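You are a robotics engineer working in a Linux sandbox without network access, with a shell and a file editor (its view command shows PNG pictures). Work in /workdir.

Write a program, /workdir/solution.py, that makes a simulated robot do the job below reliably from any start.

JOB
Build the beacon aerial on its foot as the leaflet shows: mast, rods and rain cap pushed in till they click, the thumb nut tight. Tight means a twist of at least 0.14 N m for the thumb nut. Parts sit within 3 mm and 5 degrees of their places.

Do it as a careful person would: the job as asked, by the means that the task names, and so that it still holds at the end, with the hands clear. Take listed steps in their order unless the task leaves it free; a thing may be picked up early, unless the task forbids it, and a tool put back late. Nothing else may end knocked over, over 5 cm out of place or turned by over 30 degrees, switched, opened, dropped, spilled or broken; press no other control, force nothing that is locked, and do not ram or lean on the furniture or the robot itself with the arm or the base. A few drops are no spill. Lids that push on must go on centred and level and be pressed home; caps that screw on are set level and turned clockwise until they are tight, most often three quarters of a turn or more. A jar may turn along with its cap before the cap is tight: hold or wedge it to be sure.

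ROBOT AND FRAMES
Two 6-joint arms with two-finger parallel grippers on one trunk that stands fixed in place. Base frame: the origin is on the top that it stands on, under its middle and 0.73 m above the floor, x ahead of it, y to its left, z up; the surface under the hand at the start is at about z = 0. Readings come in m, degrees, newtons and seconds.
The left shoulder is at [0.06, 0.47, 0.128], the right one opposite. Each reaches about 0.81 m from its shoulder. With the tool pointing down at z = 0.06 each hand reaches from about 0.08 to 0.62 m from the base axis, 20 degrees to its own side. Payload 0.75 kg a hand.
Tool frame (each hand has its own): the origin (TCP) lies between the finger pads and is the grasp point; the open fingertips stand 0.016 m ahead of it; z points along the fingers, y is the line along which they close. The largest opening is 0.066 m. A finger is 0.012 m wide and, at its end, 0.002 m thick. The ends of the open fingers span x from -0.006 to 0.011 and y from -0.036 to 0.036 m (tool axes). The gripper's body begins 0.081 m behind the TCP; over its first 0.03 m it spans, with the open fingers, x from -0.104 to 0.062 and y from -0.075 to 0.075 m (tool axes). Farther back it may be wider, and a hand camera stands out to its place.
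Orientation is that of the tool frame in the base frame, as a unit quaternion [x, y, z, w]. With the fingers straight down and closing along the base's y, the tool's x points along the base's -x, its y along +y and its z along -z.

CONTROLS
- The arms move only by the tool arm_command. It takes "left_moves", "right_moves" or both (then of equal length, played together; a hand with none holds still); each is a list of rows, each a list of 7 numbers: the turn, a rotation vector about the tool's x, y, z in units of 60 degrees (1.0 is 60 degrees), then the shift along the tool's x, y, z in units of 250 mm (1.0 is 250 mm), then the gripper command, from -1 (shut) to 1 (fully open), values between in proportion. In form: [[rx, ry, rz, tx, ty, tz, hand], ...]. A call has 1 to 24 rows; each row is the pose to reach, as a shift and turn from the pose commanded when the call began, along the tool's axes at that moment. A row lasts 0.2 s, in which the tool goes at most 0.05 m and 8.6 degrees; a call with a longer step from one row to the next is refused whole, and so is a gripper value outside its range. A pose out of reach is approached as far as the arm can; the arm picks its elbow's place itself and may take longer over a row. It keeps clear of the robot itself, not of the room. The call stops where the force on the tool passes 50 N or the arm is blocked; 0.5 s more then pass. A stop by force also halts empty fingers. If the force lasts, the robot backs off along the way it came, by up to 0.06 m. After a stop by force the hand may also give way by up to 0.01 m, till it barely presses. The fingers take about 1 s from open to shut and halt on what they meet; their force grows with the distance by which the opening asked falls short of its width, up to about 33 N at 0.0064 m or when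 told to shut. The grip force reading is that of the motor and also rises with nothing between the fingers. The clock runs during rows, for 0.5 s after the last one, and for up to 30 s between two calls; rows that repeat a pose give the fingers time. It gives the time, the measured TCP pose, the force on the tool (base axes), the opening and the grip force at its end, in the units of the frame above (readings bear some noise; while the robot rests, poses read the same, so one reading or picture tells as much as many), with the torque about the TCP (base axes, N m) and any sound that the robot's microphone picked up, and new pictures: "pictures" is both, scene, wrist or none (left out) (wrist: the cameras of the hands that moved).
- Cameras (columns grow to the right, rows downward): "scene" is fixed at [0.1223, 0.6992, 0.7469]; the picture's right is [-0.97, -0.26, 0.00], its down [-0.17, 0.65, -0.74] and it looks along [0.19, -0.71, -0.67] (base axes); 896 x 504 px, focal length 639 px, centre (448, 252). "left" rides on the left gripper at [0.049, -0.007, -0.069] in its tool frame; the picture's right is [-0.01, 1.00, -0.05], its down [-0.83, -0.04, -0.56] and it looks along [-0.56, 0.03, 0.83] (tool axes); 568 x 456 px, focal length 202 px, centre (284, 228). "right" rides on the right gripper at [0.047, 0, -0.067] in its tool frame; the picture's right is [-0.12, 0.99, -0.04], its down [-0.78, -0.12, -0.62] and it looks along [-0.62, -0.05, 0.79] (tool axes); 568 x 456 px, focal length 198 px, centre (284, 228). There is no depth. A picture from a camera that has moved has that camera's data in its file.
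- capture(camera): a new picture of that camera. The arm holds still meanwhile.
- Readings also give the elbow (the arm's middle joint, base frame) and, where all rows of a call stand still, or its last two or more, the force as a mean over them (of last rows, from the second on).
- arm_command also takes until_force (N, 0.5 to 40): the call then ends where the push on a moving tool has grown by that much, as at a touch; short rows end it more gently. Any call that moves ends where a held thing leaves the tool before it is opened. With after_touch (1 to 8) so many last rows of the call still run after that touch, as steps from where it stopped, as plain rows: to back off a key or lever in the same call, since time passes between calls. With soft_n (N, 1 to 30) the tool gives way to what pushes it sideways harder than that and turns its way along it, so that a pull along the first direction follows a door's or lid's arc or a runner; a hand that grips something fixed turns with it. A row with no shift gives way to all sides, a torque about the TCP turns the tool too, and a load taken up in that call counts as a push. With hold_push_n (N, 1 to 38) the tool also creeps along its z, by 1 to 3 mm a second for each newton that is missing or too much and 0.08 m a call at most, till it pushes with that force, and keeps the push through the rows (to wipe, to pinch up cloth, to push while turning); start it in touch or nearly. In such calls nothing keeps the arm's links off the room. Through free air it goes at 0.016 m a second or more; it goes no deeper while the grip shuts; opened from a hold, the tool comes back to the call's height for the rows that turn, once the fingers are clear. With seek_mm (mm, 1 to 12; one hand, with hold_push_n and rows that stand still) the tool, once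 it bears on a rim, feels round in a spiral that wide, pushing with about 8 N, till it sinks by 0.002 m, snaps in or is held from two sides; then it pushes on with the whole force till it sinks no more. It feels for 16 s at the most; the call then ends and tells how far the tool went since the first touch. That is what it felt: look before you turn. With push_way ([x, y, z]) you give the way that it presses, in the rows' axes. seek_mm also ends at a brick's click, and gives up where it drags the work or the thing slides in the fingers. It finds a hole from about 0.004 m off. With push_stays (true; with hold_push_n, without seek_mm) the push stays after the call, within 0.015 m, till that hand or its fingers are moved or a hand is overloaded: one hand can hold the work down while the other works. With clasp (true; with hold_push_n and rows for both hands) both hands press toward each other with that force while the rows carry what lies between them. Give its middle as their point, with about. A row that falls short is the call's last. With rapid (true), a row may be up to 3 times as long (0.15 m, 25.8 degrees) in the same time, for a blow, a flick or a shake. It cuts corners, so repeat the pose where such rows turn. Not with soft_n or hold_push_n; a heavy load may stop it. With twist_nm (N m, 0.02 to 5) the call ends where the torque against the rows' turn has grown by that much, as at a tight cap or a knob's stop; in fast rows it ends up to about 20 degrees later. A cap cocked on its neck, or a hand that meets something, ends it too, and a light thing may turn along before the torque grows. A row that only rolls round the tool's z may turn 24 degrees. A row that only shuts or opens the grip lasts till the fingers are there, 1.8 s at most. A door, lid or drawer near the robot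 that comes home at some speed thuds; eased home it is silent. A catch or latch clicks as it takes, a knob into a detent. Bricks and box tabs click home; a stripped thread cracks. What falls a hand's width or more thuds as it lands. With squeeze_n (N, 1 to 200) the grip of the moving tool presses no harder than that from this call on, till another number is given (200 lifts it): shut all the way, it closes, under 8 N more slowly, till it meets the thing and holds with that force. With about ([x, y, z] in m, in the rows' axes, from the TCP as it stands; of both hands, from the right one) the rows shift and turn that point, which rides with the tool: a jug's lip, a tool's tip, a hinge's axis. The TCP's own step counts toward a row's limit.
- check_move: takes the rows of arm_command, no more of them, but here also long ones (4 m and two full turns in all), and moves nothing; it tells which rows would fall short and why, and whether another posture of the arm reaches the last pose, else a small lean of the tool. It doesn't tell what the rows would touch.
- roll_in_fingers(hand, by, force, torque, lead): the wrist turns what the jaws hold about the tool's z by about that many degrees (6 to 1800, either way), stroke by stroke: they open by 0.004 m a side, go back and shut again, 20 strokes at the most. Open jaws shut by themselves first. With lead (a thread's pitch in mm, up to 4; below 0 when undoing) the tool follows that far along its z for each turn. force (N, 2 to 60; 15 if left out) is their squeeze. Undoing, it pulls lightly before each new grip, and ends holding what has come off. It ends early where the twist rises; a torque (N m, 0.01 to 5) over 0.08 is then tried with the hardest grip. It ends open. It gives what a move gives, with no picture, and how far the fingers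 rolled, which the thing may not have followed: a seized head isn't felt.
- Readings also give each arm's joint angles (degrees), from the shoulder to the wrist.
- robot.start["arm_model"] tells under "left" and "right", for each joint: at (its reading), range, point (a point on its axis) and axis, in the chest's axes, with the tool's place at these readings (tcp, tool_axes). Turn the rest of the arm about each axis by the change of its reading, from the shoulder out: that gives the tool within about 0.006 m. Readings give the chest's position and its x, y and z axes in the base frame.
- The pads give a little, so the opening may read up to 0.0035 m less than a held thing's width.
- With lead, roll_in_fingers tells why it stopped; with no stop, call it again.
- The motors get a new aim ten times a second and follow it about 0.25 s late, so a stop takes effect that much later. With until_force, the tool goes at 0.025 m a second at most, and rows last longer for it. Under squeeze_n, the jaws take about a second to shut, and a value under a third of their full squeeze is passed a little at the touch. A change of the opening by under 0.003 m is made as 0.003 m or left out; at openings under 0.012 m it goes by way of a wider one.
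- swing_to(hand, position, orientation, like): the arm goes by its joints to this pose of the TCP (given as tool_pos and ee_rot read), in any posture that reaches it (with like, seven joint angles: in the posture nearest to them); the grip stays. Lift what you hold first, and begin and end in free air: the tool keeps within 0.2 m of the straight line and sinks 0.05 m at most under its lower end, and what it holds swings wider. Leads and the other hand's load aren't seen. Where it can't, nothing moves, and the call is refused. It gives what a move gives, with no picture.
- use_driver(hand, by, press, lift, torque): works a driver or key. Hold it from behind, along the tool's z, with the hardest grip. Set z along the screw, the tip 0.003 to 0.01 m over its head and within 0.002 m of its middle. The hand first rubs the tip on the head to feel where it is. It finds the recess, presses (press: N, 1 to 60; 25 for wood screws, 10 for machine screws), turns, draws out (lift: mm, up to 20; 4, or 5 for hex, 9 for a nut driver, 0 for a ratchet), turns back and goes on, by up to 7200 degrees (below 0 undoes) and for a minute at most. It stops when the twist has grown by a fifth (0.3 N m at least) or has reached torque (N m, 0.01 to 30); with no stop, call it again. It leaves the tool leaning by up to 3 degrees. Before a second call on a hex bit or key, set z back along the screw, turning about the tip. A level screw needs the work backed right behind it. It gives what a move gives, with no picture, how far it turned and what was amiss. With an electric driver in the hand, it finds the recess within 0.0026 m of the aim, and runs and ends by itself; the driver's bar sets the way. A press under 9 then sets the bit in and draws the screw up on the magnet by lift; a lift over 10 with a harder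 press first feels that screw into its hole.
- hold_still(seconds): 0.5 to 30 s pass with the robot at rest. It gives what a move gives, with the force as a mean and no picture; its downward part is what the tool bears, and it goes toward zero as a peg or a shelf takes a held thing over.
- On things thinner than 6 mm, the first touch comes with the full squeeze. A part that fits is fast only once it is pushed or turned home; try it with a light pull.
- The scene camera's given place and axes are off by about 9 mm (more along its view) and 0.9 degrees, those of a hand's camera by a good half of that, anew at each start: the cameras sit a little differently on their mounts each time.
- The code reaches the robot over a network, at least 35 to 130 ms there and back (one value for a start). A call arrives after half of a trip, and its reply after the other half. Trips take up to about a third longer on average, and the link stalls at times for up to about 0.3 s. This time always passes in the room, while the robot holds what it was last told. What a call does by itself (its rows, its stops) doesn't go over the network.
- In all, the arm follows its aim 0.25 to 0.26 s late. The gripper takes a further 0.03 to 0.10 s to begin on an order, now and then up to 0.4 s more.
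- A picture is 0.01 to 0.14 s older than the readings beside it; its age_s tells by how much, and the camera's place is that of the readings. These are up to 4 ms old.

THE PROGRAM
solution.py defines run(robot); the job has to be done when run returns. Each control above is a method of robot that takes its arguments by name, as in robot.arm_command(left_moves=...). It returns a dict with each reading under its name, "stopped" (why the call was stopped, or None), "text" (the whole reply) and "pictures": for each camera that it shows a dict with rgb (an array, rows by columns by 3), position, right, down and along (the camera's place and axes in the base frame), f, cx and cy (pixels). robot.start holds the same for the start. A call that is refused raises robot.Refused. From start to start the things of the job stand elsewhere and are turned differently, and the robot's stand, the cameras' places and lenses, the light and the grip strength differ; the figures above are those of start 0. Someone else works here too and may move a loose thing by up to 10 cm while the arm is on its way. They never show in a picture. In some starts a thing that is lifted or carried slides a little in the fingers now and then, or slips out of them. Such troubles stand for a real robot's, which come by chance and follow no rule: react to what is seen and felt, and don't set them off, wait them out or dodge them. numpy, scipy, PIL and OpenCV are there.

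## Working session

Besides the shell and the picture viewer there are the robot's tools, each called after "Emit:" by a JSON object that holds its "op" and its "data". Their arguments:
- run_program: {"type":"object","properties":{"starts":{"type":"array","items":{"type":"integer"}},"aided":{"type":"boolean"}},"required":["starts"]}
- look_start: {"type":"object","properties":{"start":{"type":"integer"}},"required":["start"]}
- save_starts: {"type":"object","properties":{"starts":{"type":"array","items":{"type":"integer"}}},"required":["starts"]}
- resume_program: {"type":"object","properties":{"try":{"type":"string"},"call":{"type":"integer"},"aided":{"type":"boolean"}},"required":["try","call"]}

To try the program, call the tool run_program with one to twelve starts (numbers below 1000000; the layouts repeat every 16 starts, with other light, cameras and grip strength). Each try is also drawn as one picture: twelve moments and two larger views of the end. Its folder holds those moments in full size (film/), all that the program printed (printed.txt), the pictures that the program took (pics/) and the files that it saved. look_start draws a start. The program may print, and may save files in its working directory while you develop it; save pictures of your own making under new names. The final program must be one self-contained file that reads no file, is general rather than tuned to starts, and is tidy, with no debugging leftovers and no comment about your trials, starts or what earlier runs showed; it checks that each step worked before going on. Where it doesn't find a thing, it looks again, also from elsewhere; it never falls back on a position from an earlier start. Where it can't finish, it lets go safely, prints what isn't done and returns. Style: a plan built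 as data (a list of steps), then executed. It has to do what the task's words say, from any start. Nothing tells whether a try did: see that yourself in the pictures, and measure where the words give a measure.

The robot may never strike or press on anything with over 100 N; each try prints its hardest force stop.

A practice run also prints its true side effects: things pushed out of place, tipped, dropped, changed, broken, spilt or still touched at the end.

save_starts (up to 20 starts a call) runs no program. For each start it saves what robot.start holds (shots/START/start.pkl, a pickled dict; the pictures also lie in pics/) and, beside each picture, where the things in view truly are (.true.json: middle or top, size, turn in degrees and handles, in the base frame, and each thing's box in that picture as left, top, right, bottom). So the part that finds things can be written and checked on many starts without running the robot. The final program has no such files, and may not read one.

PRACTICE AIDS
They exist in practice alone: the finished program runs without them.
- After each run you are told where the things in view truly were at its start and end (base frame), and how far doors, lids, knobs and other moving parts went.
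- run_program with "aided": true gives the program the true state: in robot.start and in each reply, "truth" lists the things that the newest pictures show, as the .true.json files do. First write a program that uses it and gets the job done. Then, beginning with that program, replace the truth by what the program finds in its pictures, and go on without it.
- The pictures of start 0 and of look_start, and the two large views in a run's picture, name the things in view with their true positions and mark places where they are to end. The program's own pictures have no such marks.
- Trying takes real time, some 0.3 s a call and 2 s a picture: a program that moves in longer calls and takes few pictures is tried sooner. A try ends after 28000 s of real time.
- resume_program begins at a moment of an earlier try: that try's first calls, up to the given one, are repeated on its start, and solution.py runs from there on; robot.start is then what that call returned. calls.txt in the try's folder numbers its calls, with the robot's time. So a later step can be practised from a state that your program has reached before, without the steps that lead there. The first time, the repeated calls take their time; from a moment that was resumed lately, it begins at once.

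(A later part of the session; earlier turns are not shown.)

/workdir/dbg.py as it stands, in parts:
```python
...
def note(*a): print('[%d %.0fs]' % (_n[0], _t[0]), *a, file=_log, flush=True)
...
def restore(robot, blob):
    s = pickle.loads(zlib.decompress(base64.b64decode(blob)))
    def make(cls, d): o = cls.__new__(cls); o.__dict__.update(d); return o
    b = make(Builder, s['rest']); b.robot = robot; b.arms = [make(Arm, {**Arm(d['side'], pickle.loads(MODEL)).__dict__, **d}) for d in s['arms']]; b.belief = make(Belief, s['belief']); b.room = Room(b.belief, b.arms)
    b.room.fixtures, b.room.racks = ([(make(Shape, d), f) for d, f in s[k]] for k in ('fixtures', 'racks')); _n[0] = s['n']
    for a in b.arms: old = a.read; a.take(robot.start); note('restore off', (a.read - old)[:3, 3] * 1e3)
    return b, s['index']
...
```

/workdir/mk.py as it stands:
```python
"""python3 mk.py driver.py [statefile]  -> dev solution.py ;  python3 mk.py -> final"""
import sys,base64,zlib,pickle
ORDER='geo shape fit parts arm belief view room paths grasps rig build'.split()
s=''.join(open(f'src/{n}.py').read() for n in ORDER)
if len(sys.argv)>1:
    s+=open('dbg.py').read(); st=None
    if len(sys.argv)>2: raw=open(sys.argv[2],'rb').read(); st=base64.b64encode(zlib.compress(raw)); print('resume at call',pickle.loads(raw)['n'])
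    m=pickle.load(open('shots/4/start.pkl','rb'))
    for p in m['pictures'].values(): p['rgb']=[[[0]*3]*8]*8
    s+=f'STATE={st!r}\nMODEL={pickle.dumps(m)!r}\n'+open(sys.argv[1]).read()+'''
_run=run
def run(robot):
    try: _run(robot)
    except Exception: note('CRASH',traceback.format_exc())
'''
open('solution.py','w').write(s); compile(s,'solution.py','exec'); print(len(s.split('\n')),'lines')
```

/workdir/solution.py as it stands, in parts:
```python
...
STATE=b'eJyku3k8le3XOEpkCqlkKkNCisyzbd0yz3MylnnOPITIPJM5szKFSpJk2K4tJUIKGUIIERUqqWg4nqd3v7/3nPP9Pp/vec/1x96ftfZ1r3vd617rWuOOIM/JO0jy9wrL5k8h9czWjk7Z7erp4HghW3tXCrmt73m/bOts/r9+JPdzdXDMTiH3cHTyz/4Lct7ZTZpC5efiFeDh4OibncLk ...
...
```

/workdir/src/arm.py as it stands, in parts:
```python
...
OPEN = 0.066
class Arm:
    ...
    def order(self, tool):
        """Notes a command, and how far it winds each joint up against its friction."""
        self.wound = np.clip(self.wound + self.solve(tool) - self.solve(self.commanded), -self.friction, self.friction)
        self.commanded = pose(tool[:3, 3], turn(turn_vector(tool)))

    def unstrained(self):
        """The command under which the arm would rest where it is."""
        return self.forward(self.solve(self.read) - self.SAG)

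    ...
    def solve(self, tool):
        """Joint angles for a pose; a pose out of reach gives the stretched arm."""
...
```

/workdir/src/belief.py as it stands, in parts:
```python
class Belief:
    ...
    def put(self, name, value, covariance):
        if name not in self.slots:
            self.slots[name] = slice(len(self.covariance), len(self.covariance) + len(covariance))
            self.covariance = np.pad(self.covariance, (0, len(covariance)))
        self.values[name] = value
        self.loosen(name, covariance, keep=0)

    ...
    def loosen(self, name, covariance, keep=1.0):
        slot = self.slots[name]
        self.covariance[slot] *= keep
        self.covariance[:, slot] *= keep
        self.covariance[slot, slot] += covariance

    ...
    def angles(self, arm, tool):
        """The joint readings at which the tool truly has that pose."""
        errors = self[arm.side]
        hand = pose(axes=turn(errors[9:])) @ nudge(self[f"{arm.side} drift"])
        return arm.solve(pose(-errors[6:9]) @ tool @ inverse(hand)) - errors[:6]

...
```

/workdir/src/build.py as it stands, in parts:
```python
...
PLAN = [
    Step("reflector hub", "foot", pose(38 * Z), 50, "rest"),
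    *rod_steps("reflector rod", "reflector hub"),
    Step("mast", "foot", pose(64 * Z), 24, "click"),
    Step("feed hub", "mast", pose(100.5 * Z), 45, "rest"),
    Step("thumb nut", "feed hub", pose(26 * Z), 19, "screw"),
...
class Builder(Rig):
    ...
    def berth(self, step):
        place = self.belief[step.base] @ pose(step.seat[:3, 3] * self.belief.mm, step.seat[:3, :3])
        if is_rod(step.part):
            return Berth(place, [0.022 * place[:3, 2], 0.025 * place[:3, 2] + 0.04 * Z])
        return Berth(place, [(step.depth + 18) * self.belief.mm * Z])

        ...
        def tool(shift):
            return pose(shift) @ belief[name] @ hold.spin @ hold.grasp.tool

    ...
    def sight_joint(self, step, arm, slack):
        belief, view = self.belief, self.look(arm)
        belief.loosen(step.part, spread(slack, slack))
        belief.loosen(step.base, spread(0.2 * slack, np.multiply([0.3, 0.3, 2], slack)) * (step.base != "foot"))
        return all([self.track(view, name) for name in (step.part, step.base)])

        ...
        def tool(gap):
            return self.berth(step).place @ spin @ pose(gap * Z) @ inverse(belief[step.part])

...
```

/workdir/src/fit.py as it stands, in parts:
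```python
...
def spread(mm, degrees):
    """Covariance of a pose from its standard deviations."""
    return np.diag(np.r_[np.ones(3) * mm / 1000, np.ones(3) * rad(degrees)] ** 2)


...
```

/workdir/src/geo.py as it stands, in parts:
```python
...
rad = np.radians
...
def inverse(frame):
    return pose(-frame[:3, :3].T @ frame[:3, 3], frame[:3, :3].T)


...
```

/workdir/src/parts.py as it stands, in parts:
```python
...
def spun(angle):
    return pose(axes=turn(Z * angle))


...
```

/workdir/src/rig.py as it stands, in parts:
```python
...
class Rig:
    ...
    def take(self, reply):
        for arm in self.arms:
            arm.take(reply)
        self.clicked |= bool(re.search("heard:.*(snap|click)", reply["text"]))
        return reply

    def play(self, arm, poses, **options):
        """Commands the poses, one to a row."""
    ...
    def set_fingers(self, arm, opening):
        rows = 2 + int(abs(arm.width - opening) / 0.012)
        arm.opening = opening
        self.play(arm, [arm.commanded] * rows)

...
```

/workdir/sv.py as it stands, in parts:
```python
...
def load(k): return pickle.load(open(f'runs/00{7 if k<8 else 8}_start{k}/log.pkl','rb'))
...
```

```bash
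cd /workdir && cat > d2.py <<'E'
def run(robot):
    b,i0=restore(robot,STATE); arm=b.arms[0]; step=PLAN[7]
    def show(tag):
        d = inverse(b.berth(step).place) @ b.belief.tool(arm)
        note(tag, 'tool', d[:3,3]*1e3, d[:3,2]*57.3, 'roll %.0f'%np.degrees(arm.angles[5]), 'w %.1f'%(arm.width*1e3), arm.force)
    show('before'); note('nut in tool', b.belief['thumb nut'][:3,3]*1e3, b.belief['thumb nut'][:3,2]*57.3)
    b.belief.put('thumb nut', b.belief.tool(arm) @ b.belief['thumb nut'], spread(1.5,2)); arm.holds=None
    for k in range(6):
        r=robot.roll_in_fingers(hand='left', by=360, force=15, torque=0.2, lead=1.0)
        b.take(r); note(r['text']); note(r['stopped'], [k for k in r if not k.startswith(('left','right'))]); show('after')
        arm.order(arm.unstrained()); arm.opening=arm.width
        b.belief.loosen('thumb nut', spread(2,3)); b.sight_joint(step, arm, 1)
        d = inverse(b.berth(step).place) @ b.belief[step.part]; note('NUT', d[:3,3]*1e3, d[:3,2]*57.3)
E
python3 mk.py d2.py runs/019_start4/state100.pkl; tail -3 runs/019_start4/calls.txt
```

```text
resume at call 395
1337 lines
393 535.0 s arm_command
394 536.0 s arm_command
395 536.8 s arm_command
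```

View /workdir/runs/019_start4/o0395.jpg

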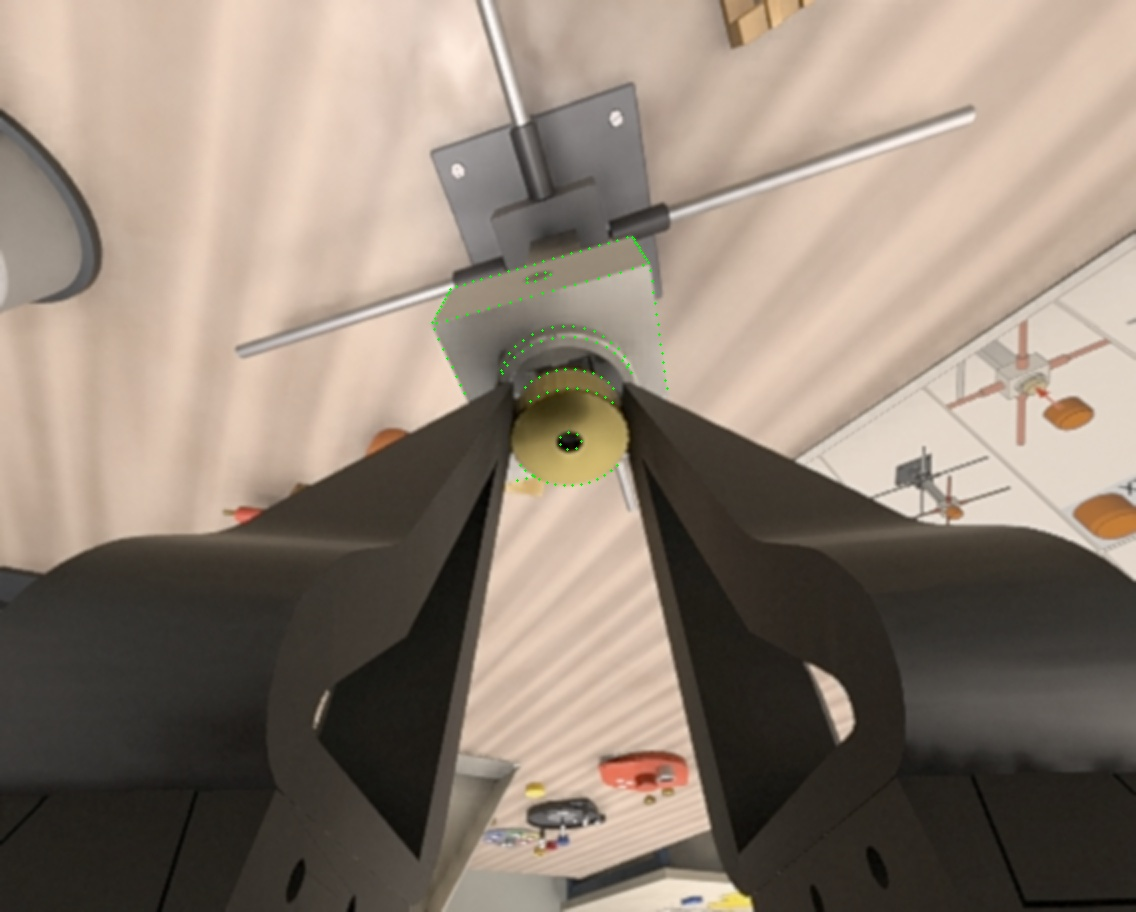

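Emit:
{"op": "resume_program", "data": {"try": "019_start4", "call": 395, "aided": true}}

```text
start 4: the program ran to its end; ended at 659 s after 12 calls; force stops 0; side effects: the hand isn't clear of ba high; picture: runs/020_start4/film.png
truly, at the start (base frame, m): reflector hub middle [0.179, 0.117, 0.006], turned 131.0 degrees; feed hub middle [0.426, -0.083, 0.009], turned -119.0 degrees; aerial mast middle [0.332, -0.073, 0.072], turned -75.0 degrees; reflector rod middle [0.374, 0.352, 0.017], turned -128.0 degrees; reflector rod middle [0.35, 0.321, 0.017], turned -128.0 degrees; reflector rod middle [0.326, 0.291, 0.017], turned -128.0 degrees; reflector rod middle [0.302, 0.261, 0.017], turned -128.0 degrees; dipole rod middle [0.196, -0.165, 0.017], turned -77.0 degrees; dipole rod middle [0.204, -0.203, 0.017], turned -77.0 degrees; dipole rod middle [0.213, -0.241, 0.017], turned -77.0 degrees; dipole rod middle [0.221, -0.279, 0.017], turned -77.0 degrees; thumb nut middle [0.382, 0.084, 0.002], turned -124.0 degrees; rain cap middle [0.236, -0.088, 0.009], turned 66.0 degrees; reflector rod rack middle [0.347, 0.299, 0.006], turned -128.0 degrees; mast block middle [0.332, -0.073, 0.004], turned -84.0 degrees; dipole rod rack middle [0.229, -0.217, 0.006], turned -77.0 degrees
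truly, at the end (base frame, m): reflector hub middle [0.29, 0.106, 0.045], turned 130.0 degrees; feed hub middle [0.29, 0.105, 0.17], turned 130.0 degrees; aerial mast middle [0.29, 0.106, 0.128], turned -52.0 degrees; reflector rod middle [0.368, 0.17, 0.042], turned -50.0 degrees; reflector rod middle [0.213, 0.042, 0.042], turned 130.0 degrees; reflector rod middle [0.353, 0.03, 0.045], turned -140.0 degrees; reflector rod middle [0.228, 0.181, 0.045], turned 40.0 degrees; dipole rod middle [0.196, -0.165, 0.017], turned -77.0 degrees; dipole rod middle [0.204, -0.203, 0.017], turned -77.0 degrees; dipole rod middle [0.213, -0.241, 0.017], turned -77.0 degrees; dipole rod middle [0.221, -0.279, 0.017], turned -77.0 degrees; thumb nut middle [0.29, 0.106, 0.192], turned 16.0 degrees; rain cap middle [0.236, -0.088, 0.009], turned 66.0 degrees; mast block middle [0.328, -0.068, 0.004], turned -80.0 degrees; reflector rod rack middle [0.346, 0.299, 0.006], turned -128.0 degrees; dipole rod rack middle [0.229, -0.217, 0.006], turned -77.0 degrees
```

```bash
cd /workdir && grep -v "^right_\|^chest\|^left_elbow" runs/020_start4/log.txt | cut -c1-330 | head -120
```

```text
[395 0s] restore off [-0.1  0.1 -0.2]
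[395 0s] restore off [ 0.  -0.2 -0.1]
[395 0s] before tool [ 0.3 -0.  27.2] [  1.5   0.2 -57.3] roll 10 w 23.2 [ 1.3 -4.1  1.7]
[395 0s] nut in tool [-0.   0.  23.3] [ -0.8   0.6 -57.3]
[396 577s] TEXT ['fingers rolled: 146.0', 'strokes: 4', 'stopped: the twist at the wrist rose to the torque asked for']
[396 577s] time_s: 577.1
left_tool_pos: [0.2927, 0.1068, 0.1975]
left_ee_rot: [-0.158, 0.987, -0.01, 0.016]
left_wrist_force: [-0.6, 1.6, -1.3]
left_mean force: [-0.96, 1.54, -1.0]
left_torque: [-0.1, -0.01, -0.01]
left_width: 0.0573
left_grasp_force: 0.2
left_joint angles: [57.9, 13.0, 0.0, 78.9, -1.2, 86.4, 76.1]
fingers rolled: 146.0
strokes: 4
stopped: the twist at the wrist rose to the torque asked for
[396 577s] the twist at the wrist rose to the torque asked for ['stopped', 'text', 'time_s', 'chest position', 'chest axes', 'fingers rolled', 'strokes', 'truth', 'pictures']
[396 577s] after tool [ 0.8  1.5 18.1] [  1.7   0.3 -57.3] roll -76 w 57.3 [-0.6  1.6 -1.3]
[397 578s]   track thumb nut ok 0.84/90 [ 0.2  0.5 -0.6] [ 0.5  1.5 -0. ] s 0.962
[397 578s]   track feed hub ok 0.81/193 [ 0.8 -0.7  0.4] [ 0.2  0.1 -0.4] s 0.963
[397 578s] NUT [0.6 1.  3.1] [ 0.3 -0.8 57.3]
[398 592s] TEXT ['fingers rolled: 0.0', 'strokes: 2', 'stopped: the twist at the wrist rose to the torque asked for']
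[398 592s] time_s: 591.6
left_tool_pos: [0.2905, 0.1061, 0.1978]
left_ee_rot: [-0.1, 0.995, -0.01, 0.012]
left_wrist_force: [-0.8, 0.6, -1.0]
left_mean force: [-0.81, 1.33, -0.86]
left_torque: [-0.12, -0.05, 0.0]
left_width: 0.0508
left_grasp_force: 0.1
left_joint angles: [57.9, 13.0, 0.0, 78.8, -0.6, 86.6, 69.4]
fingers rolled: 0.0
strokes: 2
stopped: the twist at the wrist rose to the torque asked for
[398 592s] the twist at the wrist rose to the torque asked for ['stopped', 'text', 'time_s', 'chest position', 'chest axes', 'fingers rolled', 'strokes', 'truth', 'pictures']
[398 592s] after tool [-0.9  0.2 18.4] [  1.6  -0.4 -57.3] roll -69 w 50.8 [-0.8  0.6 -1. ]
[399 592s]   track thumb nut ok 0.85/91 [ 0.2 -0.2  0.1] [-0. -3.  0.] s 0.963
[399 592s]   track feed hub ok 0.81/207 [-0.1 -0.1  0.2] [ 0.2 -0.   1.3] s 0.963
[399 592s] NUT [0.7 1.1 3.1] [-1.8  0.5 57.3]
[400 607s] TEXT ['fingers rolled: 13.0', 'strokes: 2', 'stopped: the twist at the wrist rose to the torque asked for']
[400 607s] time_s: 606.7
left_tool_pos: [0.2905, 0.106, 0.1981]
left_ee_rot: [0.102, 0.995, -0.008, 0.012]
left_wrist_force: [-0.3, 1.7, -1.4]
left_mean force: [-0.58, 0.6, -0.84]
left_torque: [-0.03, -0.11, -0.02]
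left_width: 0.0521
left_grasp_force: 0.0
left_joint angles: [57.9, 13.0, 0.0, 78.8, -0.5, 86.6, 46.2]
fingers rolled: 13.0
strokes: 2
stopped: the twist at the wrist rose to the torque asked for
[400 607s] the twist at the wrist rose to the torque asked for ['stopped', 'text', 'time_s', 'chest position', 'chest axes', 'fingers rolled', 'strokes', 'truth', 'pictures']
[400 607s] after tool [-0.5  0.3 18.7] [  1.6  -0.8 -57.3] roll -46 w 52.1 [-0.3  1.7 -1.4]
[401 608s]   track thumb nut ok 0.85/91 [-0.4 -1.2  1.3] [-2.9  3.5  0. ] s 0.963
[401 608s]   track feed hub ok 0.72/169 [-0.3  0.1  0.1] [-0.   0.1 -2.6] s 0.963
[401 608s] NUT [0.1 0.3 4. ] [ 2.   1.2 57.3]
[402 622s] TEXT ['fingers rolled: 6.0', 'strokes: 2', 'stopped: the twist at the wrist rose to the torque asked for']
[402 622s] time_s: 621.5
left_tool_pos: [0.2896, 0.106, 0.199]
left_ee_rot: [0.177, 0.984, -0.009, 0.009]
left_wrist_force: [1.3, -0.2, 0.5]
left_mean force: [0.27, -0.67, 0.73]
left_torque: [0.1, 0.07, -0.02]
left_width: 0.0505
left_grasp_force: 0.0
left_joint angles: [57.8, 13.0, 0.0, 78.6, 0.0, 87.0, 37.3]
fingers rolled: 6.0
strokes: 2
stopped: the twist at the wrist rose to the torque asked for
[402 622s] the twist at the wrist rose to the torque asked for ['stopped', 'text', 'time_s', 'chest position', 'chest axes', 'fingers rolled', 'strokes', 'truth', 'pictures']
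[402 622s] after tool [-0.7 -0.7 19.6] [  1.5  -1.2 -57.3] roll -37 w 50.5 [ 1.3 -0.2  0.5]
[403 622s]   track thumb nut ok 0.88/92 [ 0.3  0.9 -0.4] [ 1.9  1.3 -0. ] s 0.963
[403 622s]   track feed hub ok 0.74/181 [0.3 0.3 0.1] [-0.1  0.1  2.5] s 0.963
[403 622s] NUT [0.4 0.5 3.6] [ 2.2 -0.8 57.2]
[404 642s] TEXT ['fingers rolled: 12.0', 'strokes: 2', 'stopped: the twist at the wrist rose to the torque asked for']
[404 642s] time_s: 642.5
left_tool_pos: [0.2896, 0.1071, 0.1975]
left_ee_rot: [0.363, 0.932, -0.006, 0.005]
left_wrist_force: [-0.3, 0.1, -1.1]
left_mean force: [-0.56, 0.61, -0.72]
left_torque: [-0.02, -0.04, -0.02]
left_width: 0.066
left_grasp_force: 0.2
left_joint angles: [57.6, 13.2, 0.0, 78.5, 0.2, 87.4, 15.0]
fingers rolled: 12.0
strokes: 2
stopped: the twist at the wrist rose to the torque asked for
[404 642s] the twist at the wrist rose to the torque asked for ['stopped', 'text', 'time_s', 'chest position', 'chest axes', 'fingers rolled', 'strokes', 'truth', 'pictures']
[404 642s] after tool [-1.9 -0.4 18. ] [  0.9  -1.5 -57.3] roll -15 w 66.0 [-0.3  0.1 -1.1]
[405 643s]   track thumb nut ok 0.82/89 [-0.7 -1.1  1.1] [-1.3  0.2  0. ] s 0.963
[405 643s]   track feed hub ok 0.78/182 [-0.3 -0.2  0.1] [-0.3 -0.1 -0.9] s 0.963
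[405 643s] NUT [-0.3  0.1  4.5] [ 3.   0.  57.2]
[406 658s] TEXT ['fingers rolled: 6.0', 'strokes: 2', 'stopped: the twist at the wrist rose to the torque asked for']
[406 658s] time_s: 657.8
left_tool_pos: [0.2898, 0.1087, 0.1971]
left_ee_rot: [0.448, 0.894, -0.004, 0.003]
left_wrist_force: [1.2, -0.3, 0.3]
left_mean force: [0.5, -0.18, 0.2]
left_torque: [0.08, 0.04, 0.0]
left_width: 0.0508
left_grasp_force: 0.1
left_joint angles: [57.4, 13.2, 0.0, 78.6, 0.2, 87.7, 4.2]
fingers rolled: 6.0
strokes: 2
stopped: the twist at the wrist rose to the torque asked for
[406 658s] the twist at the wrist rose to the torque asked for ['stopped', 'text', 'time_s', 'chest position', 'chest axes', 'fingers rolled', 'strokes', 'truth', 'pictures']
[406 658s] after tool [-2.7  0.8 17.7] [  0.5  -1.5 -57.3] roll -4 w 50.8 [ 1.2 -0.3  0.3]
[407 658s]   track thumb nut ok 0.79/85 [-0.3  0.   0. ] [-0.8 -0.3 -0. ] s 0.963
[407 658s]   track feed hub ok 0.78/179 [-0.   0.5 -0.2] [ 0.1 -0.1  2. ] s 0.963
[407 658s] NUT [-0.4 -0.1  4.6] [ 3.2  0.6 57.2]
```

View /workdir/runs/020_start4/film.png

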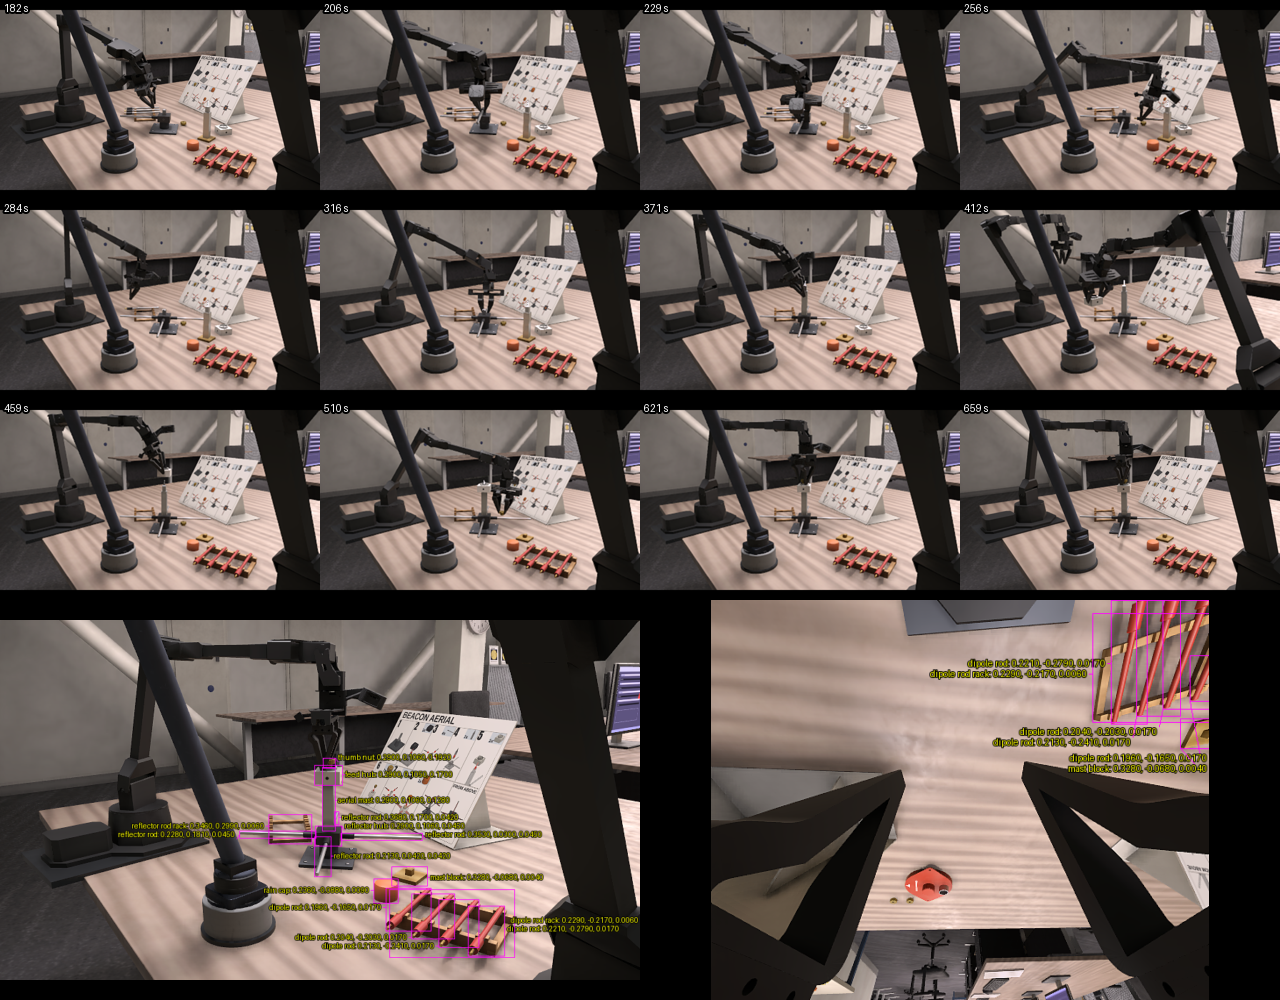

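```bash
cd /workdir && ls runs/020_start4 runs/020_start4/film runs/020_start4/pics; python3 - <<'E'
import pickle,glob,json
for f in ['runs/019_start4/v0395.pkl']+sorted(glob.glob('runs/020_start4/v*.pkl')):
    r=pickle.load(open(f,'rb'))
    print(f)
    for t in r['truth']:
        if any(k in json.dumps(t) for k in ('nut','feed')): print('   ',t)
E
cat mont.py
```

```text
runs/020_start4:
calls.txt
film
film.png
log.txt
moves.pkl
o0397.jpg
o0399.jpg
o0401.jpg
o0403.jpg
o0405.jpg
o0407.jpg
pics
printed.txt
solution.py
v0397.pkl
v0399.pkl
v0401.pkl
v0403.pkl
v0405.pkl
v0407.pkl

runs/020_start4/film:
00_182s.png
01_206s.png
02_229s.png
03_256s.png
04_284s.png
05_316s.png
06_371s.png
07_412s.png
08_459s.png
09_510s.png
10_621s.png
11_659s.png

runs/020_start4/pics:
446_left.json
446_left.png
449_left.json
449_left.png
451_left.json
451_left.png
453_left.json
453_left.png
456_left.json
456_left.png
458_left.json
458_left.png
461_left.json
461_left.png
runs/019_start4/v0395.pkl
runs/020_start4/v0397.pkl
    {'name': 'feed hub', 'centre': [0.291, 0.106, 0.17], 'size': [0.048, 0.048, 0.031], 'yaw': 127.0, 'tilt': 0, 'foot_top_z': [0.154, 0.185]}
    {'name': 'thumb nut', 'centre': [0.29, 0.106, 0.192], 'size': [0.025, 0.025, 0.015], 'yaw': 16.0, 'tilt': 0, 'foot_top_z': [0.185, 0.2]}
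runs/020_start4/v0399.pkl
    {'name': 'feed hub', 'centre': [0.291, 0.106, 0.17], 'size': [0.048, 0.048, 0.031], 'yaw': 129.0, 'tilt': 0, 'foot_top_z': [0.154, 0.185]}
    {'name': 'thumb nut', 'centre': [0.29, 0.106, 0.192], 'size': [0.025, 0.025, 0.015], 'yaw': 16.0, 'tilt': 0, 'foot_top_z': [0.185, 0.2]}
runs/020_start4/v0401.pkl
    {'name': 'feed hub', 'centre': [0.29, 0.106, 0.17], 'size': [0.048, 0.048, 0.031], 'yaw': 126.0, 'tilt': 0, 'foot_top_z': [0.154, 0.185]}
    {'name': 'thumb nut', 'centre': [0.29, 0.106, 0.192], 'size': [0.025, 0.025, 0.015], 'yaw': 16.0, 'tilt': 0, 'foot_top_z': [0.185, 0.2]}
runs/020_start4/v0403.pkl
    {'name': 'feed hub', 'centre': [0.291, 0.106, 0.17], 'size': [0.048, 0.048, 0.031], 'yaw': 129.0, 'tilt': 0, 'foot_top_z': [0.154, 0.185]}
    {'name': 'thumb nut', 'centre': [0.29, 0.106, 0.192], 'size': [0.025, 0.025, 0.015], 'yaw': 16.0, 'tilt': 0, 'foot_top_z': [0.185, 0.2]}
runs/020_start4/v0405.pkl
    {'name': 'feed hub', 'centre': [0.29, 0.105, 0.17], 'size': [0.048, 0.048, 0.031], 'yaw': 128.0, 'tilt': 0, 'foot_top_z': [0.154, 0.185]}
    {'name': 'thumb nut', 'centre': [0.29, 0.106, 0.192], 'size': [0.025, 0.025, 0.015], 'yaw': 16.0, 'tilt': 0, 'foot_top_z': [0.185, 0.2]}
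runs/020_start4/v0407.pkl
    {'name': 'feed hub', 'centre': [0.29, 0.105, 0.17], 'size': [0.048, 0.048, 0.031], 'yaw': 130.0, 'tilt': 0, 'foot_top_z': [0.154, 0.185]}
    {'name': 'thumb nut', 'centre': [0.29, 0.106, 0.192], 'size': [0.025, 0.025, 0.015], 'yaw': 16.0, 'tilt': 0, 'foot_top_z': [0.185, 0.2]}
import sys,cv2,numpy as np,glob
def mont(ims,cols=3,scale=1.0,out='v/a.png'):
    ims=[cv2.imread(i) if isinstance(i,str) else i for i in ims]
    h=max(i.shape[0] for i in ims); w=max(i.shape[1] for i in ims)
    rows=-(-len(ims)//cols)
    M=np.zeros((rows*h,cols*w,3),np.uint8)
    for k,i in enumerate(ims): M[k//cols*h:k//cols*h+i.shape[0],k%cols*w:k%cols*w+i.shape[1]]=i
    if scale!=1: M=cv2.resize(M,None,fx=scale,fy=scale,interpolation=cv2.INTER_CUBIC if scale>1 else cv2.INTER_AREA)
    cv2.imwrite(out,M)
if __name__=='__main__':
    ims=[]
    for f in sys.argv[3:]:
        i=cv2.imread(f); cv2.putText(i,f.split('/')[-1][:-4],(3,14),0,.5,(0,255,255),1); ims.append(i)
    mont(ims,int(sys.argv[1]),float(sys.argv[2]))
```

```bash
cd /workdir
cat > d2.py <<'E'
def run(robot):
    b,i0=restore(robot,STATE); arm=b.arms[0]; step=PLAN[7]
    def show(tag,r):
        d = inverse(b.berth(step).place) @ b.belief.tool(arm)
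        t=[(x['name'],x['yaw'],x['foot_top_z'],x['tilt']) for x in r.get('truth',[]) if x['name'] in('thumb nut','feed hub')]
        note(tag, 'tool', d[:3,3]*1e3, d[:3,2]*57.3, 'roll %.1f of %.1f'%(np.degrees(arm.angles[5]),np.degrees(arm.solve(arm.commanded)[5])), 'w %.1f'%(arm.width*1e3), arm.force, r['left_torque'], t)
    def roll(deg, per=8, **k):
        n=int(np.ceil(abs(deg)/per)); c=arm.commanded
        try: return b.play(arm,[c@spun(rad(deg*(i+1)/n)) for i in range(n)], **k)
        except Trouble as e: note(e)
    home=b.belief.tool(arm)
    for s in range(3):
        while arm.solve(arm.commanded)[5]<rad(130):
            r=roll(24, pictures='wrist'); show('turn',r)
            if abs(r['left_torque'][2])>.15: break
        else:
            b.set_fingers(arm,0.04); roll(-290,20); show('back',b.play(arm,[arm.commanded])); b.set_fingers(arm,0); continue
        break
    for k in range(3): r=roll(4, pictures='wrist'); show('more',r)
    b.set_fingers(arm,0.04); roll(-90,20); b.set_fingers(arm,0); show('regrip',b.play(arm,[arm.commanded]))
    c=arm.commanded
    r=b.take(robot.arm_command(left_moves=[[0,0,(i+1)*3/60,0,0,0,-1] for i in range(20)],twist_nm=0.2,pictures='wrist')); note(r['text']); show('twist',r)
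    for k in range(2): show('still',b.play(arm,[arm.commanded]*2,pictures='wrist'))
    b.set_fingers(arm,0.04); show('open',b.play(arm,[arm.commanded]*2,pictures='wrist'))
E
python3 mk.py d2.py runs/019_start4/state100.pkl
```

```text
resume at call 395
1348 lines
```

Emit:
{"op": "resume_program", "data": {"try": "019_start4", "call": 395, "aided": true}}

```text
start 4: the program ran to its end; ended at 611 s after 54 calls; force stops 0; side effects: the hand isn't clear of ba high; picture: runs/021_start4/film.png
truly, at the start (base frame, m): reflector hub middle [0.179, 0.117, 0.006], turned 131.0 degrees; feed hub middle [0.426, -0.083, 0.009], turned -119.0 degrees; aerial mast middle [0.332, -0.073, 0.072], turned -75.0 degrees; reflector rod middle [0.374, 0.352, 0.017], turned -128.0 degrees; reflector rod middle [0.35, 0.321, 0.017], turned -128.0 degrees; reflector rod middle [0.326, 0.291, 0.017], turned -128.0 degrees; reflector rod middle [0.302, 0.261, 0.017], turned -128.0 degrees; dipole rod middle [0.196, -0.165, 0.017], turned -77.0 degrees; dipole rod middle [0.204, -0.203, 0.017], turned -77.0 degrees; dipole rod middle [0.213, -0.241, 0.017], turned -77.0 degrees; dipole rod middle [0.221, -0.279, 0.017], turned -77.0 degrees; thumb nut middle [0.382, 0.084, 0.002], turned -124.0 degrees; rain cap middle [0.236, -0.088, 0.009], turned 66.0 degrees; reflector rod rack middle [0.347, 0.299, 0.006], turned -128.0 degrees; mast block middle [0.332, -0.073, 0.004], turned -84.0 degrees; dipole rod rack middle [0.229, -0.217, 0.006], turned -77.0 degrees
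truly, at the end (base frame, m): reflector hub middle [0.29, 0.106, 0.045], turned 130.0 degrees; feed hub middle [0.29, 0.106, 0.17], turned 128.0 degrees; aerial mast middle [0.29, 0.106, 0.128], turned -52.0 degrees; reflector rod middle [0.368, 0.17, 0.042], turned -50.0 degrees; reflector rod middle [0.213, 0.042, 0.042], turned 130.0 degrees; reflector rod middle [0.353, 0.03, 0.045], turned -140.0 degrees; reflector rod middle [0.228, 0.181, 0.045], turned 40.0 degrees; dipole rod middle [0.196, -0.165, 0.017], turned -77.0 degrees; dipole rod middle [0.204, -0.203, 0.017], turned -77.0 degrees; dipole rod middle [0.213, -0.241, 0.017], turned -77.0 degrees; dipole rod middle [0.221, -0.279, 0.017], turned -77.0 degrees; thumb nut middle [0.29, 0.106, 0.191], turned 82.0 degrees; rain cap middle [0.236, -0.088, 0.009], turned 66.0 degrees; mast block middle [0.328, -0.068, 0.004], turned -80.0 degrees; reflector rod rack middle [0.346, 0.299, 0.006], turned -128.0 degrees; dipole rod rack middle [0.229, -0.217, 0.006], turned -77.0 degrees
```

```bash
cd /workdir && grep -v "^right_\|^chest\|^left_elbow" runs/021_start4/log.txt | cut -c1-260 | head -120
```

```text
[395 0s] restore off [-0.1  0.1 -0.2]
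[395 0s] restore off [ 0.  -0.2 -0.1]
[396 538s] turn tool [ 0.3 -0.1 27.2] [  1.3  -0.1 -57.3] roll 34.2 of 34.6 w 23.2 [ 1.3 -2.1 -5.3] [-0.06, 0.22, -0.01] [('feed hub', 128.0, [0.154, 0.185], 0), ('thumb nut', 132.0, [0.185, 0.201], 0)]
[397 539s] turn tool [ 0.2  0.2 27.2] [  1.3  -0.2 -57.3] roll 58.3 of 58.6 w 23.2 [ 2.9 -5.  -1.5] [0.13, 0.2, 0.02] [('feed hub', 128.0, [0.154, 0.185], 0), ('thumb nut', 108.0, [0.185, 0.2], 0)]
[398 540s] turn tool [ 0.4  0.4 27.2] [  1.2  -0.1 -57.3] roll 82.1 of 82.6 w 23.2 [ 2.8 -5.  -4.3] [0.17, 0.23, 0.03] [('feed hub', 128.0, [0.154, 0.185], 0), ('thumb nut', 84.0, [0.185, 0.2], 0)]
[399 541s] turn tool [ 0.6  0.5 27.1] [  1.2   0.1 -57.3] roll 106.3 of 106.6 w 23.2 [ 3.2 -5.5 -0.1] [0.05, 0.12, 0.0] [('feed hub', 128.0, [0.154, 0.185], 0), ('thumb nut', 60.0, [0.185, 0.2], 0)]
[400 543s] turn tool [ 0.8  0.5 27. ] [  1.2   0.1 -57.3] roll 130.1 of 130.6 w 23.2 [ 1.3 -4.3 -2.4] [-0.05, 0.05, 0.01] [('feed hub', 128.0, [0.154, 0.185], 0), ('thumb nut', 36.0, [0.185, 0.2], 0)]
[403 548s] back tool [ 0.1  1.7 26.5] [  0.9   0.5 -57.3] roll -159.1 of -159.4 w 40.3 [ 1.  -1.2  0.2] [0.06, -0.01, 0.02] [('feed hub', 128.0, [0.154, 0.185], 0), ('thumb nut', 36.0, [0.185, 0.2], 0)]
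[405 552s] turn tool [ 0.   1.  26.4] [  1.    0.4 -57.3] roll -136.0 of -135.4 w 23.9 [ 1.5 -3.  -0.4] [0.14, 0.3, 0.03] [('feed hub', 128.0, [0.154, 0.185], 0), ('thumb nut', 13.0, [0.185, 0.2], 0)]
[406 553s] turn tool [ 0.7  1.3 26.5] [  1.2   0.5 -57.3] roll -111.6 of -111.4 w 23.9 [ 0.5 -3.1  0.6] [0.24, 0.28, 0.03] [('feed hub', 128.0, [0.154, 0.185], 0), ('thumb nut', -11.0, [0.185, 0.2], 0)]
[407 554s] turn tool [ 1.1  1.3 26.5] [  1.5   0.5 -57.3] roll -87.8 of -87.4 w 23.9 [ 2.9 -4.8 -4. ] [0.03, 0.08, 0.01] [('feed hub', 128.0, [0.154, 0.185], 0), ('thumb nut', -35.0, [0.185, 0.2], 0)]
[408 555s] turn tool [ 1.5  1.1 26.5] [  1.7   0.5 -57.3] roll -64.0 of -63.4 w 23.9 [ 2.9 -6.1  0.1] [0.0, 0.05, -0.02] [('feed hub', 128.0, [0.154, 0.185], 0), ('thumb nut', -59.0, [0.184, 0.2], 0)]
[409 556s] turn tool [ 1.8  0.6 26.4] [  1.9   0.3 -57.3] roll -39.7 of -39.4 w 23.9 [ 3.5 -6.7  0.7] [0.03, 0.06, 0.07] [('feed hub', 128.0, [0.154, 0.185], 0), ('thumb nut', -84.0, [0.184, 0.2], 0)]
[410 557s] turn tool [ 1.7  0.  26.5] [  1.9   0.2 -57.3] roll -15.5 of -15.4 w 23.6 [ 3.2 -6.7 -0.7] [0.06, 0.13, 0.02] [('feed hub', 128.0, [0.154, 0.185], 0), ('thumb nut', -109.0, [0.184, 0.2], 0)]
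[411 559s] turn tool [ 1.5 -0.4 26.5] [  1.8  -0.1 -57.3] roll 8.2 of 8.6 w 23.6 [ 2.4 -6.4 -0.3] [-0.11, 0.24, 0.02] [('feed hub', 128.0, [0.154, 0.185], 0), ('thumb nut', -133.0, [0.184, 0.2], 0)]
[412 560s] turn tool [ 1.2 -0.9 26.2] [  1.7  -0.3 -57.3] roll 32.4 of 32.6 w 23.6 [ 1.1 -4.8 -0.7] [-0.12, 0.24, 0.04] [('feed hub', 128.0, [0.154, 0.185], 0), ('thumb nut', -158.0, [0.184, 0.2], 0)]
[413 561s] turn tool [ 0.9 -1.  26.2] [  1.5  -0.3 -57.3] roll 56.0 of 56.6 w 23.6 [ 1.3 -2.8 -0.4] [-0.09, 0.14, -0.02] [('feed hub', 128.0, [0.154, 0.185], 0), ('thumb nut', 178.0, [0.184, 0.2], 0)]
[414 562s] turn tool [ 0.5 -1.  26.2] [  1.2  -0.2 -57.3] roll 80.2 of 80.6 w 23.6 [ 0.9 -2.8  0.1] [-0.07, 0.0, 0.02] [('feed hub', 128.0, [0.154, 0.185], 0), ('thumb nut', 154.0, [0.184, 0.2], 0)]
[415 563s] turn tool [ 0.2 -0.5 26.4] [  1.1  -0.  -57.3] roll 104.3 of 104.6 w 23.6 [ 0.4 -2.   0.7] [-0.14, 0.0, 0.06] [('feed hub', 128.0, [0.154, 0.185], 0), ('thumb nut', 129.0, [0.184, 0.2], 0)]
[416 564s] turn tool [-0.1 -0.3 26.3] [  0.9   0.  -57.3] roll 128.2 of 128.6 w 23.6 [ 0.1 -1.  -0.3] [-0.15, -0.01, 0.05] [('feed hub', 128.0, [0.154, 0.185], 0), ('thumb nut', 105.0, [0.184, 0.199], 0)]
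[417 566s] turn tool [-0.2 -0.2 26.4] [  0.8   0.  -57.3] roll 152.5 of 152.6 w 23.6 [-0.6 -0.6 -0.1] [-0.23, 0.03, 0.02] [('feed hub', 128.0, [0.154, 0.185], 0), ('thumb nut', 80.0, [0.184, 0.199], 0)]
[420 571s] back tool [ 0.8  2.5 26.3] [  1.2   0.7 -57.3] roll -137.4 of -137.4 w 39.7 [ 1.2 -1.8 -0.7] [-0.07, -0.04, 0.02] [('feed hub', 128.0, [0.154, 0.185], 0), ('thumb nut', 80.0, [0.184, 0.199], 0)]
[422 574s] turn tool [ 0.4  1.6 26.2] [  1.1   0.6 -57.3] roll -113.9 of -113.4 w 23.9 [ 2.1 -3.   0.4] [0.21, 0.33, 0.04] [('feed hub', 128.0, [0.154, 0.185], 0), ('thumb nut', 58.0, [0.184, 0.199], 0)]
[423 575s] turn tool [ 0.8  1.9 26. ] [  1.4   0.5 -57.3] roll -89.8 of -89.4 w 23.9 [ 3.5 -4.7 -3.8] [0.12, 0.17, 0.02] [('feed hub', 128.0, [0.154, 0.185], 0), ('thumb nut', 34.0, [0.184, 0.199], 0)]
[424 577s] turn tool [ 1.7  1.3 26.1] [  1.8   0.5 -57.3] roll -65.6 of -65.4 w 23.9 [ 2.7 -5.2 -3.5] [0.04, 0.04, 0.03] [('feed hub', 128.0, [0.154, 0.185], 0), ('thumb nut', 9.0, [0.184, 0.199], 0)]
[425 578s] turn tool [ 2.   0.8 26.3] [  2.    0.4 -57.3] roll -42.1 of -41.4 w 23.9 [ 2.5 -4.3 -3.1] [0.03, 0.08, 0.0] [('feed hub', 128.0, [0.154, 0.185], 0), ('thumb nut', -15.0, [0.184, 0.199], 0)]
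[426 579s] turn tool [ 2.4  0.3 26.2] [  2.    0.2 -57.3] roll -18.1 of -17.4 w 23.9 [ 1.7 -6.2 -5. ] [-0.14, 0.01, 0.05] [('feed hub', 128.0, [0.154, 0.185], 0), ('thumb nut', -39.0, [0.184, 0.199], 0)]
[427 580s] turn tool [ 2.3 -0.4 26.3] [  2.1  -0.1 -57.3] roll 6.1 of 6.6 w 23.9 [ 2.7 -4.3 -0.9] [-0.32, 0.09, 0.0] [('feed hub', 128.0, [0.154, 0.185], 0), ('thumb nut', -64.0, [0.183, 0.199], 0)]
[428 581s] turn tool [ 1.6 -1.2 26.2] [  1.9  -0.2 -57.3] roll 30.2 of 30.6 w 23.9 [ 2.2 -7.4  0.7] [-0.09, 0.2, 0.03] [('feed hub', 128.0, [0.154, 0.185], 0), ('thumb nut', -88.0, [0.183, 0.199], 0)]
[429 583s] turn tool [ 1.1 -1.4 26.2] [  1.6  -0.2 -57.3] roll 54.2 of 54.6 w 23.9 [ 2.2 -6.5  0.1] [-0.03, 0.27, 0.0] [('feed hub', 128.0, [0.154, 0.185], 0), ('thumb nut', -112.0, [0.183, 0.199], 0)]
[430 584s] turn tool [ 0.8 -1.5 26.3] [  1.3  -0.2 -57.3] roll 78.3 of 78.6 w 23.9 [ 0.  -1.8 -2.3] [-0.12, 0.09, 0.02] [('feed hub', 128.0, [0.154, 0.185], 0), ('thumb nut', -136.0, [0.183, 0.199], 0)]
[431 585s] turn tool [ 0.2 -1.4 26.3] [  1.   -0.2 -57.3] roll 102.0 of 102.6 w 23.9 [-0.2 -1.7 -2.5] [-0.17, 0.05, 0.02] [('feed hub', 128.0, [0.154, 0.185], 0), ('thumb nut', -160.0, [0.183, 0.199], 0)]
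[432 586s] turn tool [-0.5 -1.1 26.2] [  0.8   0.1 -57.3] roll 126.2 of 126.6 w 23.9 [ 0.4 -0.6 -0.7] [-0.17, -0.02, 0.02] [('feed hub', 128.0, [0.154, 0.185], 0), ('thumb nut', 176.0, [0.183, 0.199], 0)]
[433 587s] turn tool [-0.4 -0.6 26.1] [  0.8   0.  -57.3] roll 150.1 of 150.6 w 23.9 [ 1.1 -2.5 -0.1] [-0.09, 0.21, -0.04] [('feed hub', 128.0, [0.154, 0.185], 0), ('thumb nut', 152.0, [0.183, 0.199], 0)]
[436 593s] back tool [ 0.6  3.4 26.8] [  1.    0.8 -57.3] roll -138.9 of -139.4 w 40.0 [ 0.9 -1.2 -0.8] [-0.07, -0.05, -0.05] [('feed hub', 128.0, [0.154, 0.185], 0), ('thumb nut', 152.0, [0.183, 0.199], 0)]
[438 596s] more tool [-0.7  2.1 26.7] [  0.8   0.6 -57.3] roll -135.7 of -135.4 w 23.6 [-0.1 -1.2 -0.6] [0.09, 0.11, -0.01] [('feed hub', 128.0, [0.154, 0.185], 0), ('thumb nut', 150.0, [0.183, 0.199], 0)]
[439 596s] more tool [-0.5  2.1 26.7] [  0.7   0.6 -57.3] roll -131.6 of -131.4 w 23.6 [ 1.7 -1.8  0.4] [0.13, 0.23, 0.04] [('feed hub', 128.0, [0.154, 0.185], 0), ('thumb nut', 146.0, [0.183, 0.199], 0)]
[440 597s] more tool [-0.4  2.2 26.6] [  0.8   0.4 -57.3] roll -127.5 of -127.4 w 23.6 [ 1.2 -1.7  0.4] [0.14, 0.25, 0.04] [('feed hub', 128.0, [0.154, 0.185], 0), ('thumb nut', 142.0, [0.183, 0.199], 0)]
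[442 600s] TEXT ['left hand out of reach, approached as far as the arm can: row 3 (row 3: joint 6 at its end (1 is at the shoulder); short by 0.001 m and 6.0 degrees)']
[444 602s] regrip tool [-0.3  0.4 26.5] [  0.8   0.2 -57.3] roll -175.4 of 142.6 w 23.9 [ 0.7 -4.3  1. ] [0.14, 0.05, -0.02] [('feed hub', 128.0, [0.154, 0.185], 0), ('thumb nut', 142.0, [0.183, 0.199], 0)]
[445 607s] time_s: 607.0
left_tool_pos: [0.2921, 0.1071, 0.2057]
left_ee_rot: [-0.482, 0.876, -0.012, 0.012]
left_wrist_force: [2.0, -3.7, -1.9]
left_torque: [0.23, 0.11, 0.03]
left_width: 0.0239
left_grasp_force: 31.9
left_joint angles: [58.0, 13.1, 0.0, 77.2, -1.2, 88.3, 115.6]
left joints allow a turn about the tool's z of: [290.0, -60.0]
[445 607s] twist tool [ 0.2  1.4 26.3] [  1.2   0.4 -57.3] roll -115.6 of 142.6 w 23.9 [ 2.  -3.7 -1.9] [0.23, 0.11, 0.03] [('feed hub', 128.0, [0.154, 0.185], 0), ('thumb nut', 82.0, [0.183, 0.198], 0)]
[446 608s] still tool [ 0.2  1.5 26.3] [  1.2   0.2 -57.3] roll -115.4 of 142.6 w 23.9 [ 1.5 -4.2 -2.7] [0.15, -0.01, 0.07] [('feed hub', 128.0, [0.154, 0.185], 0), ('thumb nut', 82.0, [0.183, 0.198], 0)]
[447 609s] still tool [ 0.2  1.5 26.3] [  1.2   0.2 -57.3] roll -115.4 of 142.6 w 23.9 [ 1.3 -3.3 -2.3] [0.08, -0.01, 0.06] [('feed hub', 128.0, [0.154, 0.185], 0), ('thumb nut', 82.0, [0.183, 0.198], 0)]
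[449 611s] open tool [ 0.6  2.9 26.6] [  1.3   0.6 -57.3] roll -115.3 of 142.6 w 39.7 [ 0.9 -2.4 -0.4] [0.02, 0.06, 0.0] [('feed hub', 128.0, [0.154, 0.185], 0), ('thumb nut', 82.0, [0.183, 0.198], 0)]
```

```bash
cd /workdir && cat > d2.py <<'E'
def run(robot):
    b,i0=restore(robot,STATE); arm=b.arms[0]; step=PLAN[7]
    def show(tag,r):
        d = inverse(b.berth(step).place) @ b.belief.tool(arm)
        t=[(x['name'][:4],x['yaw'],x['foot_top_z'],x['tilt']) for x in r.get('truth',[]) if x['name'] in('thumb nut','feed hub')]
        note(tag, 'tool', d[:3,3]*1e3, d[:2,2]*57.3, 'roll %.1f of %.1f'%(np.degrees(arm.angles[5]),np.degrees(arm.solve(arm.commanded)[5])), 'w %.1f'%(arm.width*1e3), arm.force, r['left_torque'], t)
    def roll(deg, per=8, **k):
        n=int(np.ceil(abs(deg)/per)); c=arm.commanded
        r=b.take(robot.arm_command(left_moves=[[0,0,deg*(i+1)/n/60,0,0,0,2*arm.opening/OPEN-1] for i in range(n)],pictures='wrist',**k))
        arm.order(c@spun(rad(deg))); return r
    for s in range(14):
        r=roll(150-np.degrees(arm.solve(arm.commanded)[5]),13,twist_nm=0.2); show('turn',r)
        if r['stopped']: note(r['text']); break
        b.set_fingers(arm,0.04); show('back',roll(-300,23)); b.set_fingers(arm,0)
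    for k in range(2): r=b.play(arm,[arm.commanded]*6,pictures='wrist'); show('still',r)
    note(r['text'])
    for k in range(8): show('more',roll(3))
    b.set_fingers(arm,0.04); show('open',b.play(arm,[arm.commanded]*2,pictures='wrist'))
E
python3 mk.py d2.py runs/019_start4/state100.pkl
```

```text
resume at call 395
1342 lines
```

Emit:
{"op": "resume_program", "data": {"try": "019_start4", "call": 395, "aided": true}}

```text
start 4: the program ran to its end; ended at 633 s after 41 calls; force stops 0; side effects: the hand isn't clear of ba high; picture: runs/022_start4/film.png
truly, at the start (base frame, m): reflector hub middle [0.179, 0.117, 0.006], turned 131.0 degrees; feed hub middle [0.426, -0.083, 0.009], turned -119.0 degrees; aerial mast middle [0.332, -0.073, 0.072], turned -75.0 degrees; reflector rod middle [0.374, 0.352, 0.017], turned -128.0 degrees; reflector rod middle [0.35, 0.321, 0.017], turned -128.0 degrees; reflector rod middle [0.326, 0.291, 0.017], turned -128.0 degrees; reflector rod middle [0.302, 0.261, 0.017], turned -128.0 degrees; dipole rod middle [0.196, -0.165, 0.017], turned -77.0 degrees; dipole rod middle [0.204, -0.203, 0.017], turned -77.0 degrees; dipole rod middle [0.213, -0.241, 0.017], turned -77.0 degrees; dipole rod middle [0.221, -0.279, 0.017], turned -77.0 degrees; thumb nut middle [0.382, 0.084, 0.002], turned -124.0 degrees; rain cap middle [0.236, -0.088, 0.009], turned 66.0 degrees; reflector rod rack middle [0.347, 0.299, 0.006], turned -128.0 degrees; mast block middle [0.332, -0.073, 0.004], turned -84.0 degrees; dipole rod rack middle [0.229, -0.217, 0.006], turned -77.0 degrees
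truly, at the end (base frame, m): reflector hub middle [0.29, 0.106, 0.045], turned 130.0 degrees; feed hub middle [0.29, 0.106, 0.17], turned 128.0 degrees; aerial mast middle [0.29, 0.106, 0.128], turned -52.0 degrees; reflector rod middle [0.368, 0.17, 0.042], turned -50.0 degrees; reflector rod middle [0.213, 0.042, 0.042], turned 130.0 degrees; reflector rod middle [0.353, 0.03, 0.045], turned -140.0 degrees; reflector rod middle [0.228, 0.181, 0.045], turned 40.0 degrees; dipole rod middle [0.196, -0.165, 0.017], turned -77.0 degrees; dipole rod middle [0.204, -0.203, 0.017], turned -77.0 degrees; dipole rod middle [0.213, -0.241, 0.017], turned -77.0 degrees; dipole rod middle [0.221, -0.279, 0.017], turned -77.0 degrees; thumb nut middle [0.29, 0.106, 0.188], turned -21.0 degrees; rain cap middle [0.236, -0.088, 0.009], turned 66.0 degrees; mast block middle [0.328, -0.068, 0.004], turned -80.0 degrees; reflector rod rack middle [0.346, 0.299, 0.006], turned -128.0 degrees; dipole rod rack middle [0.229, -0.217, 0.006], turned -77.0 degrees
```

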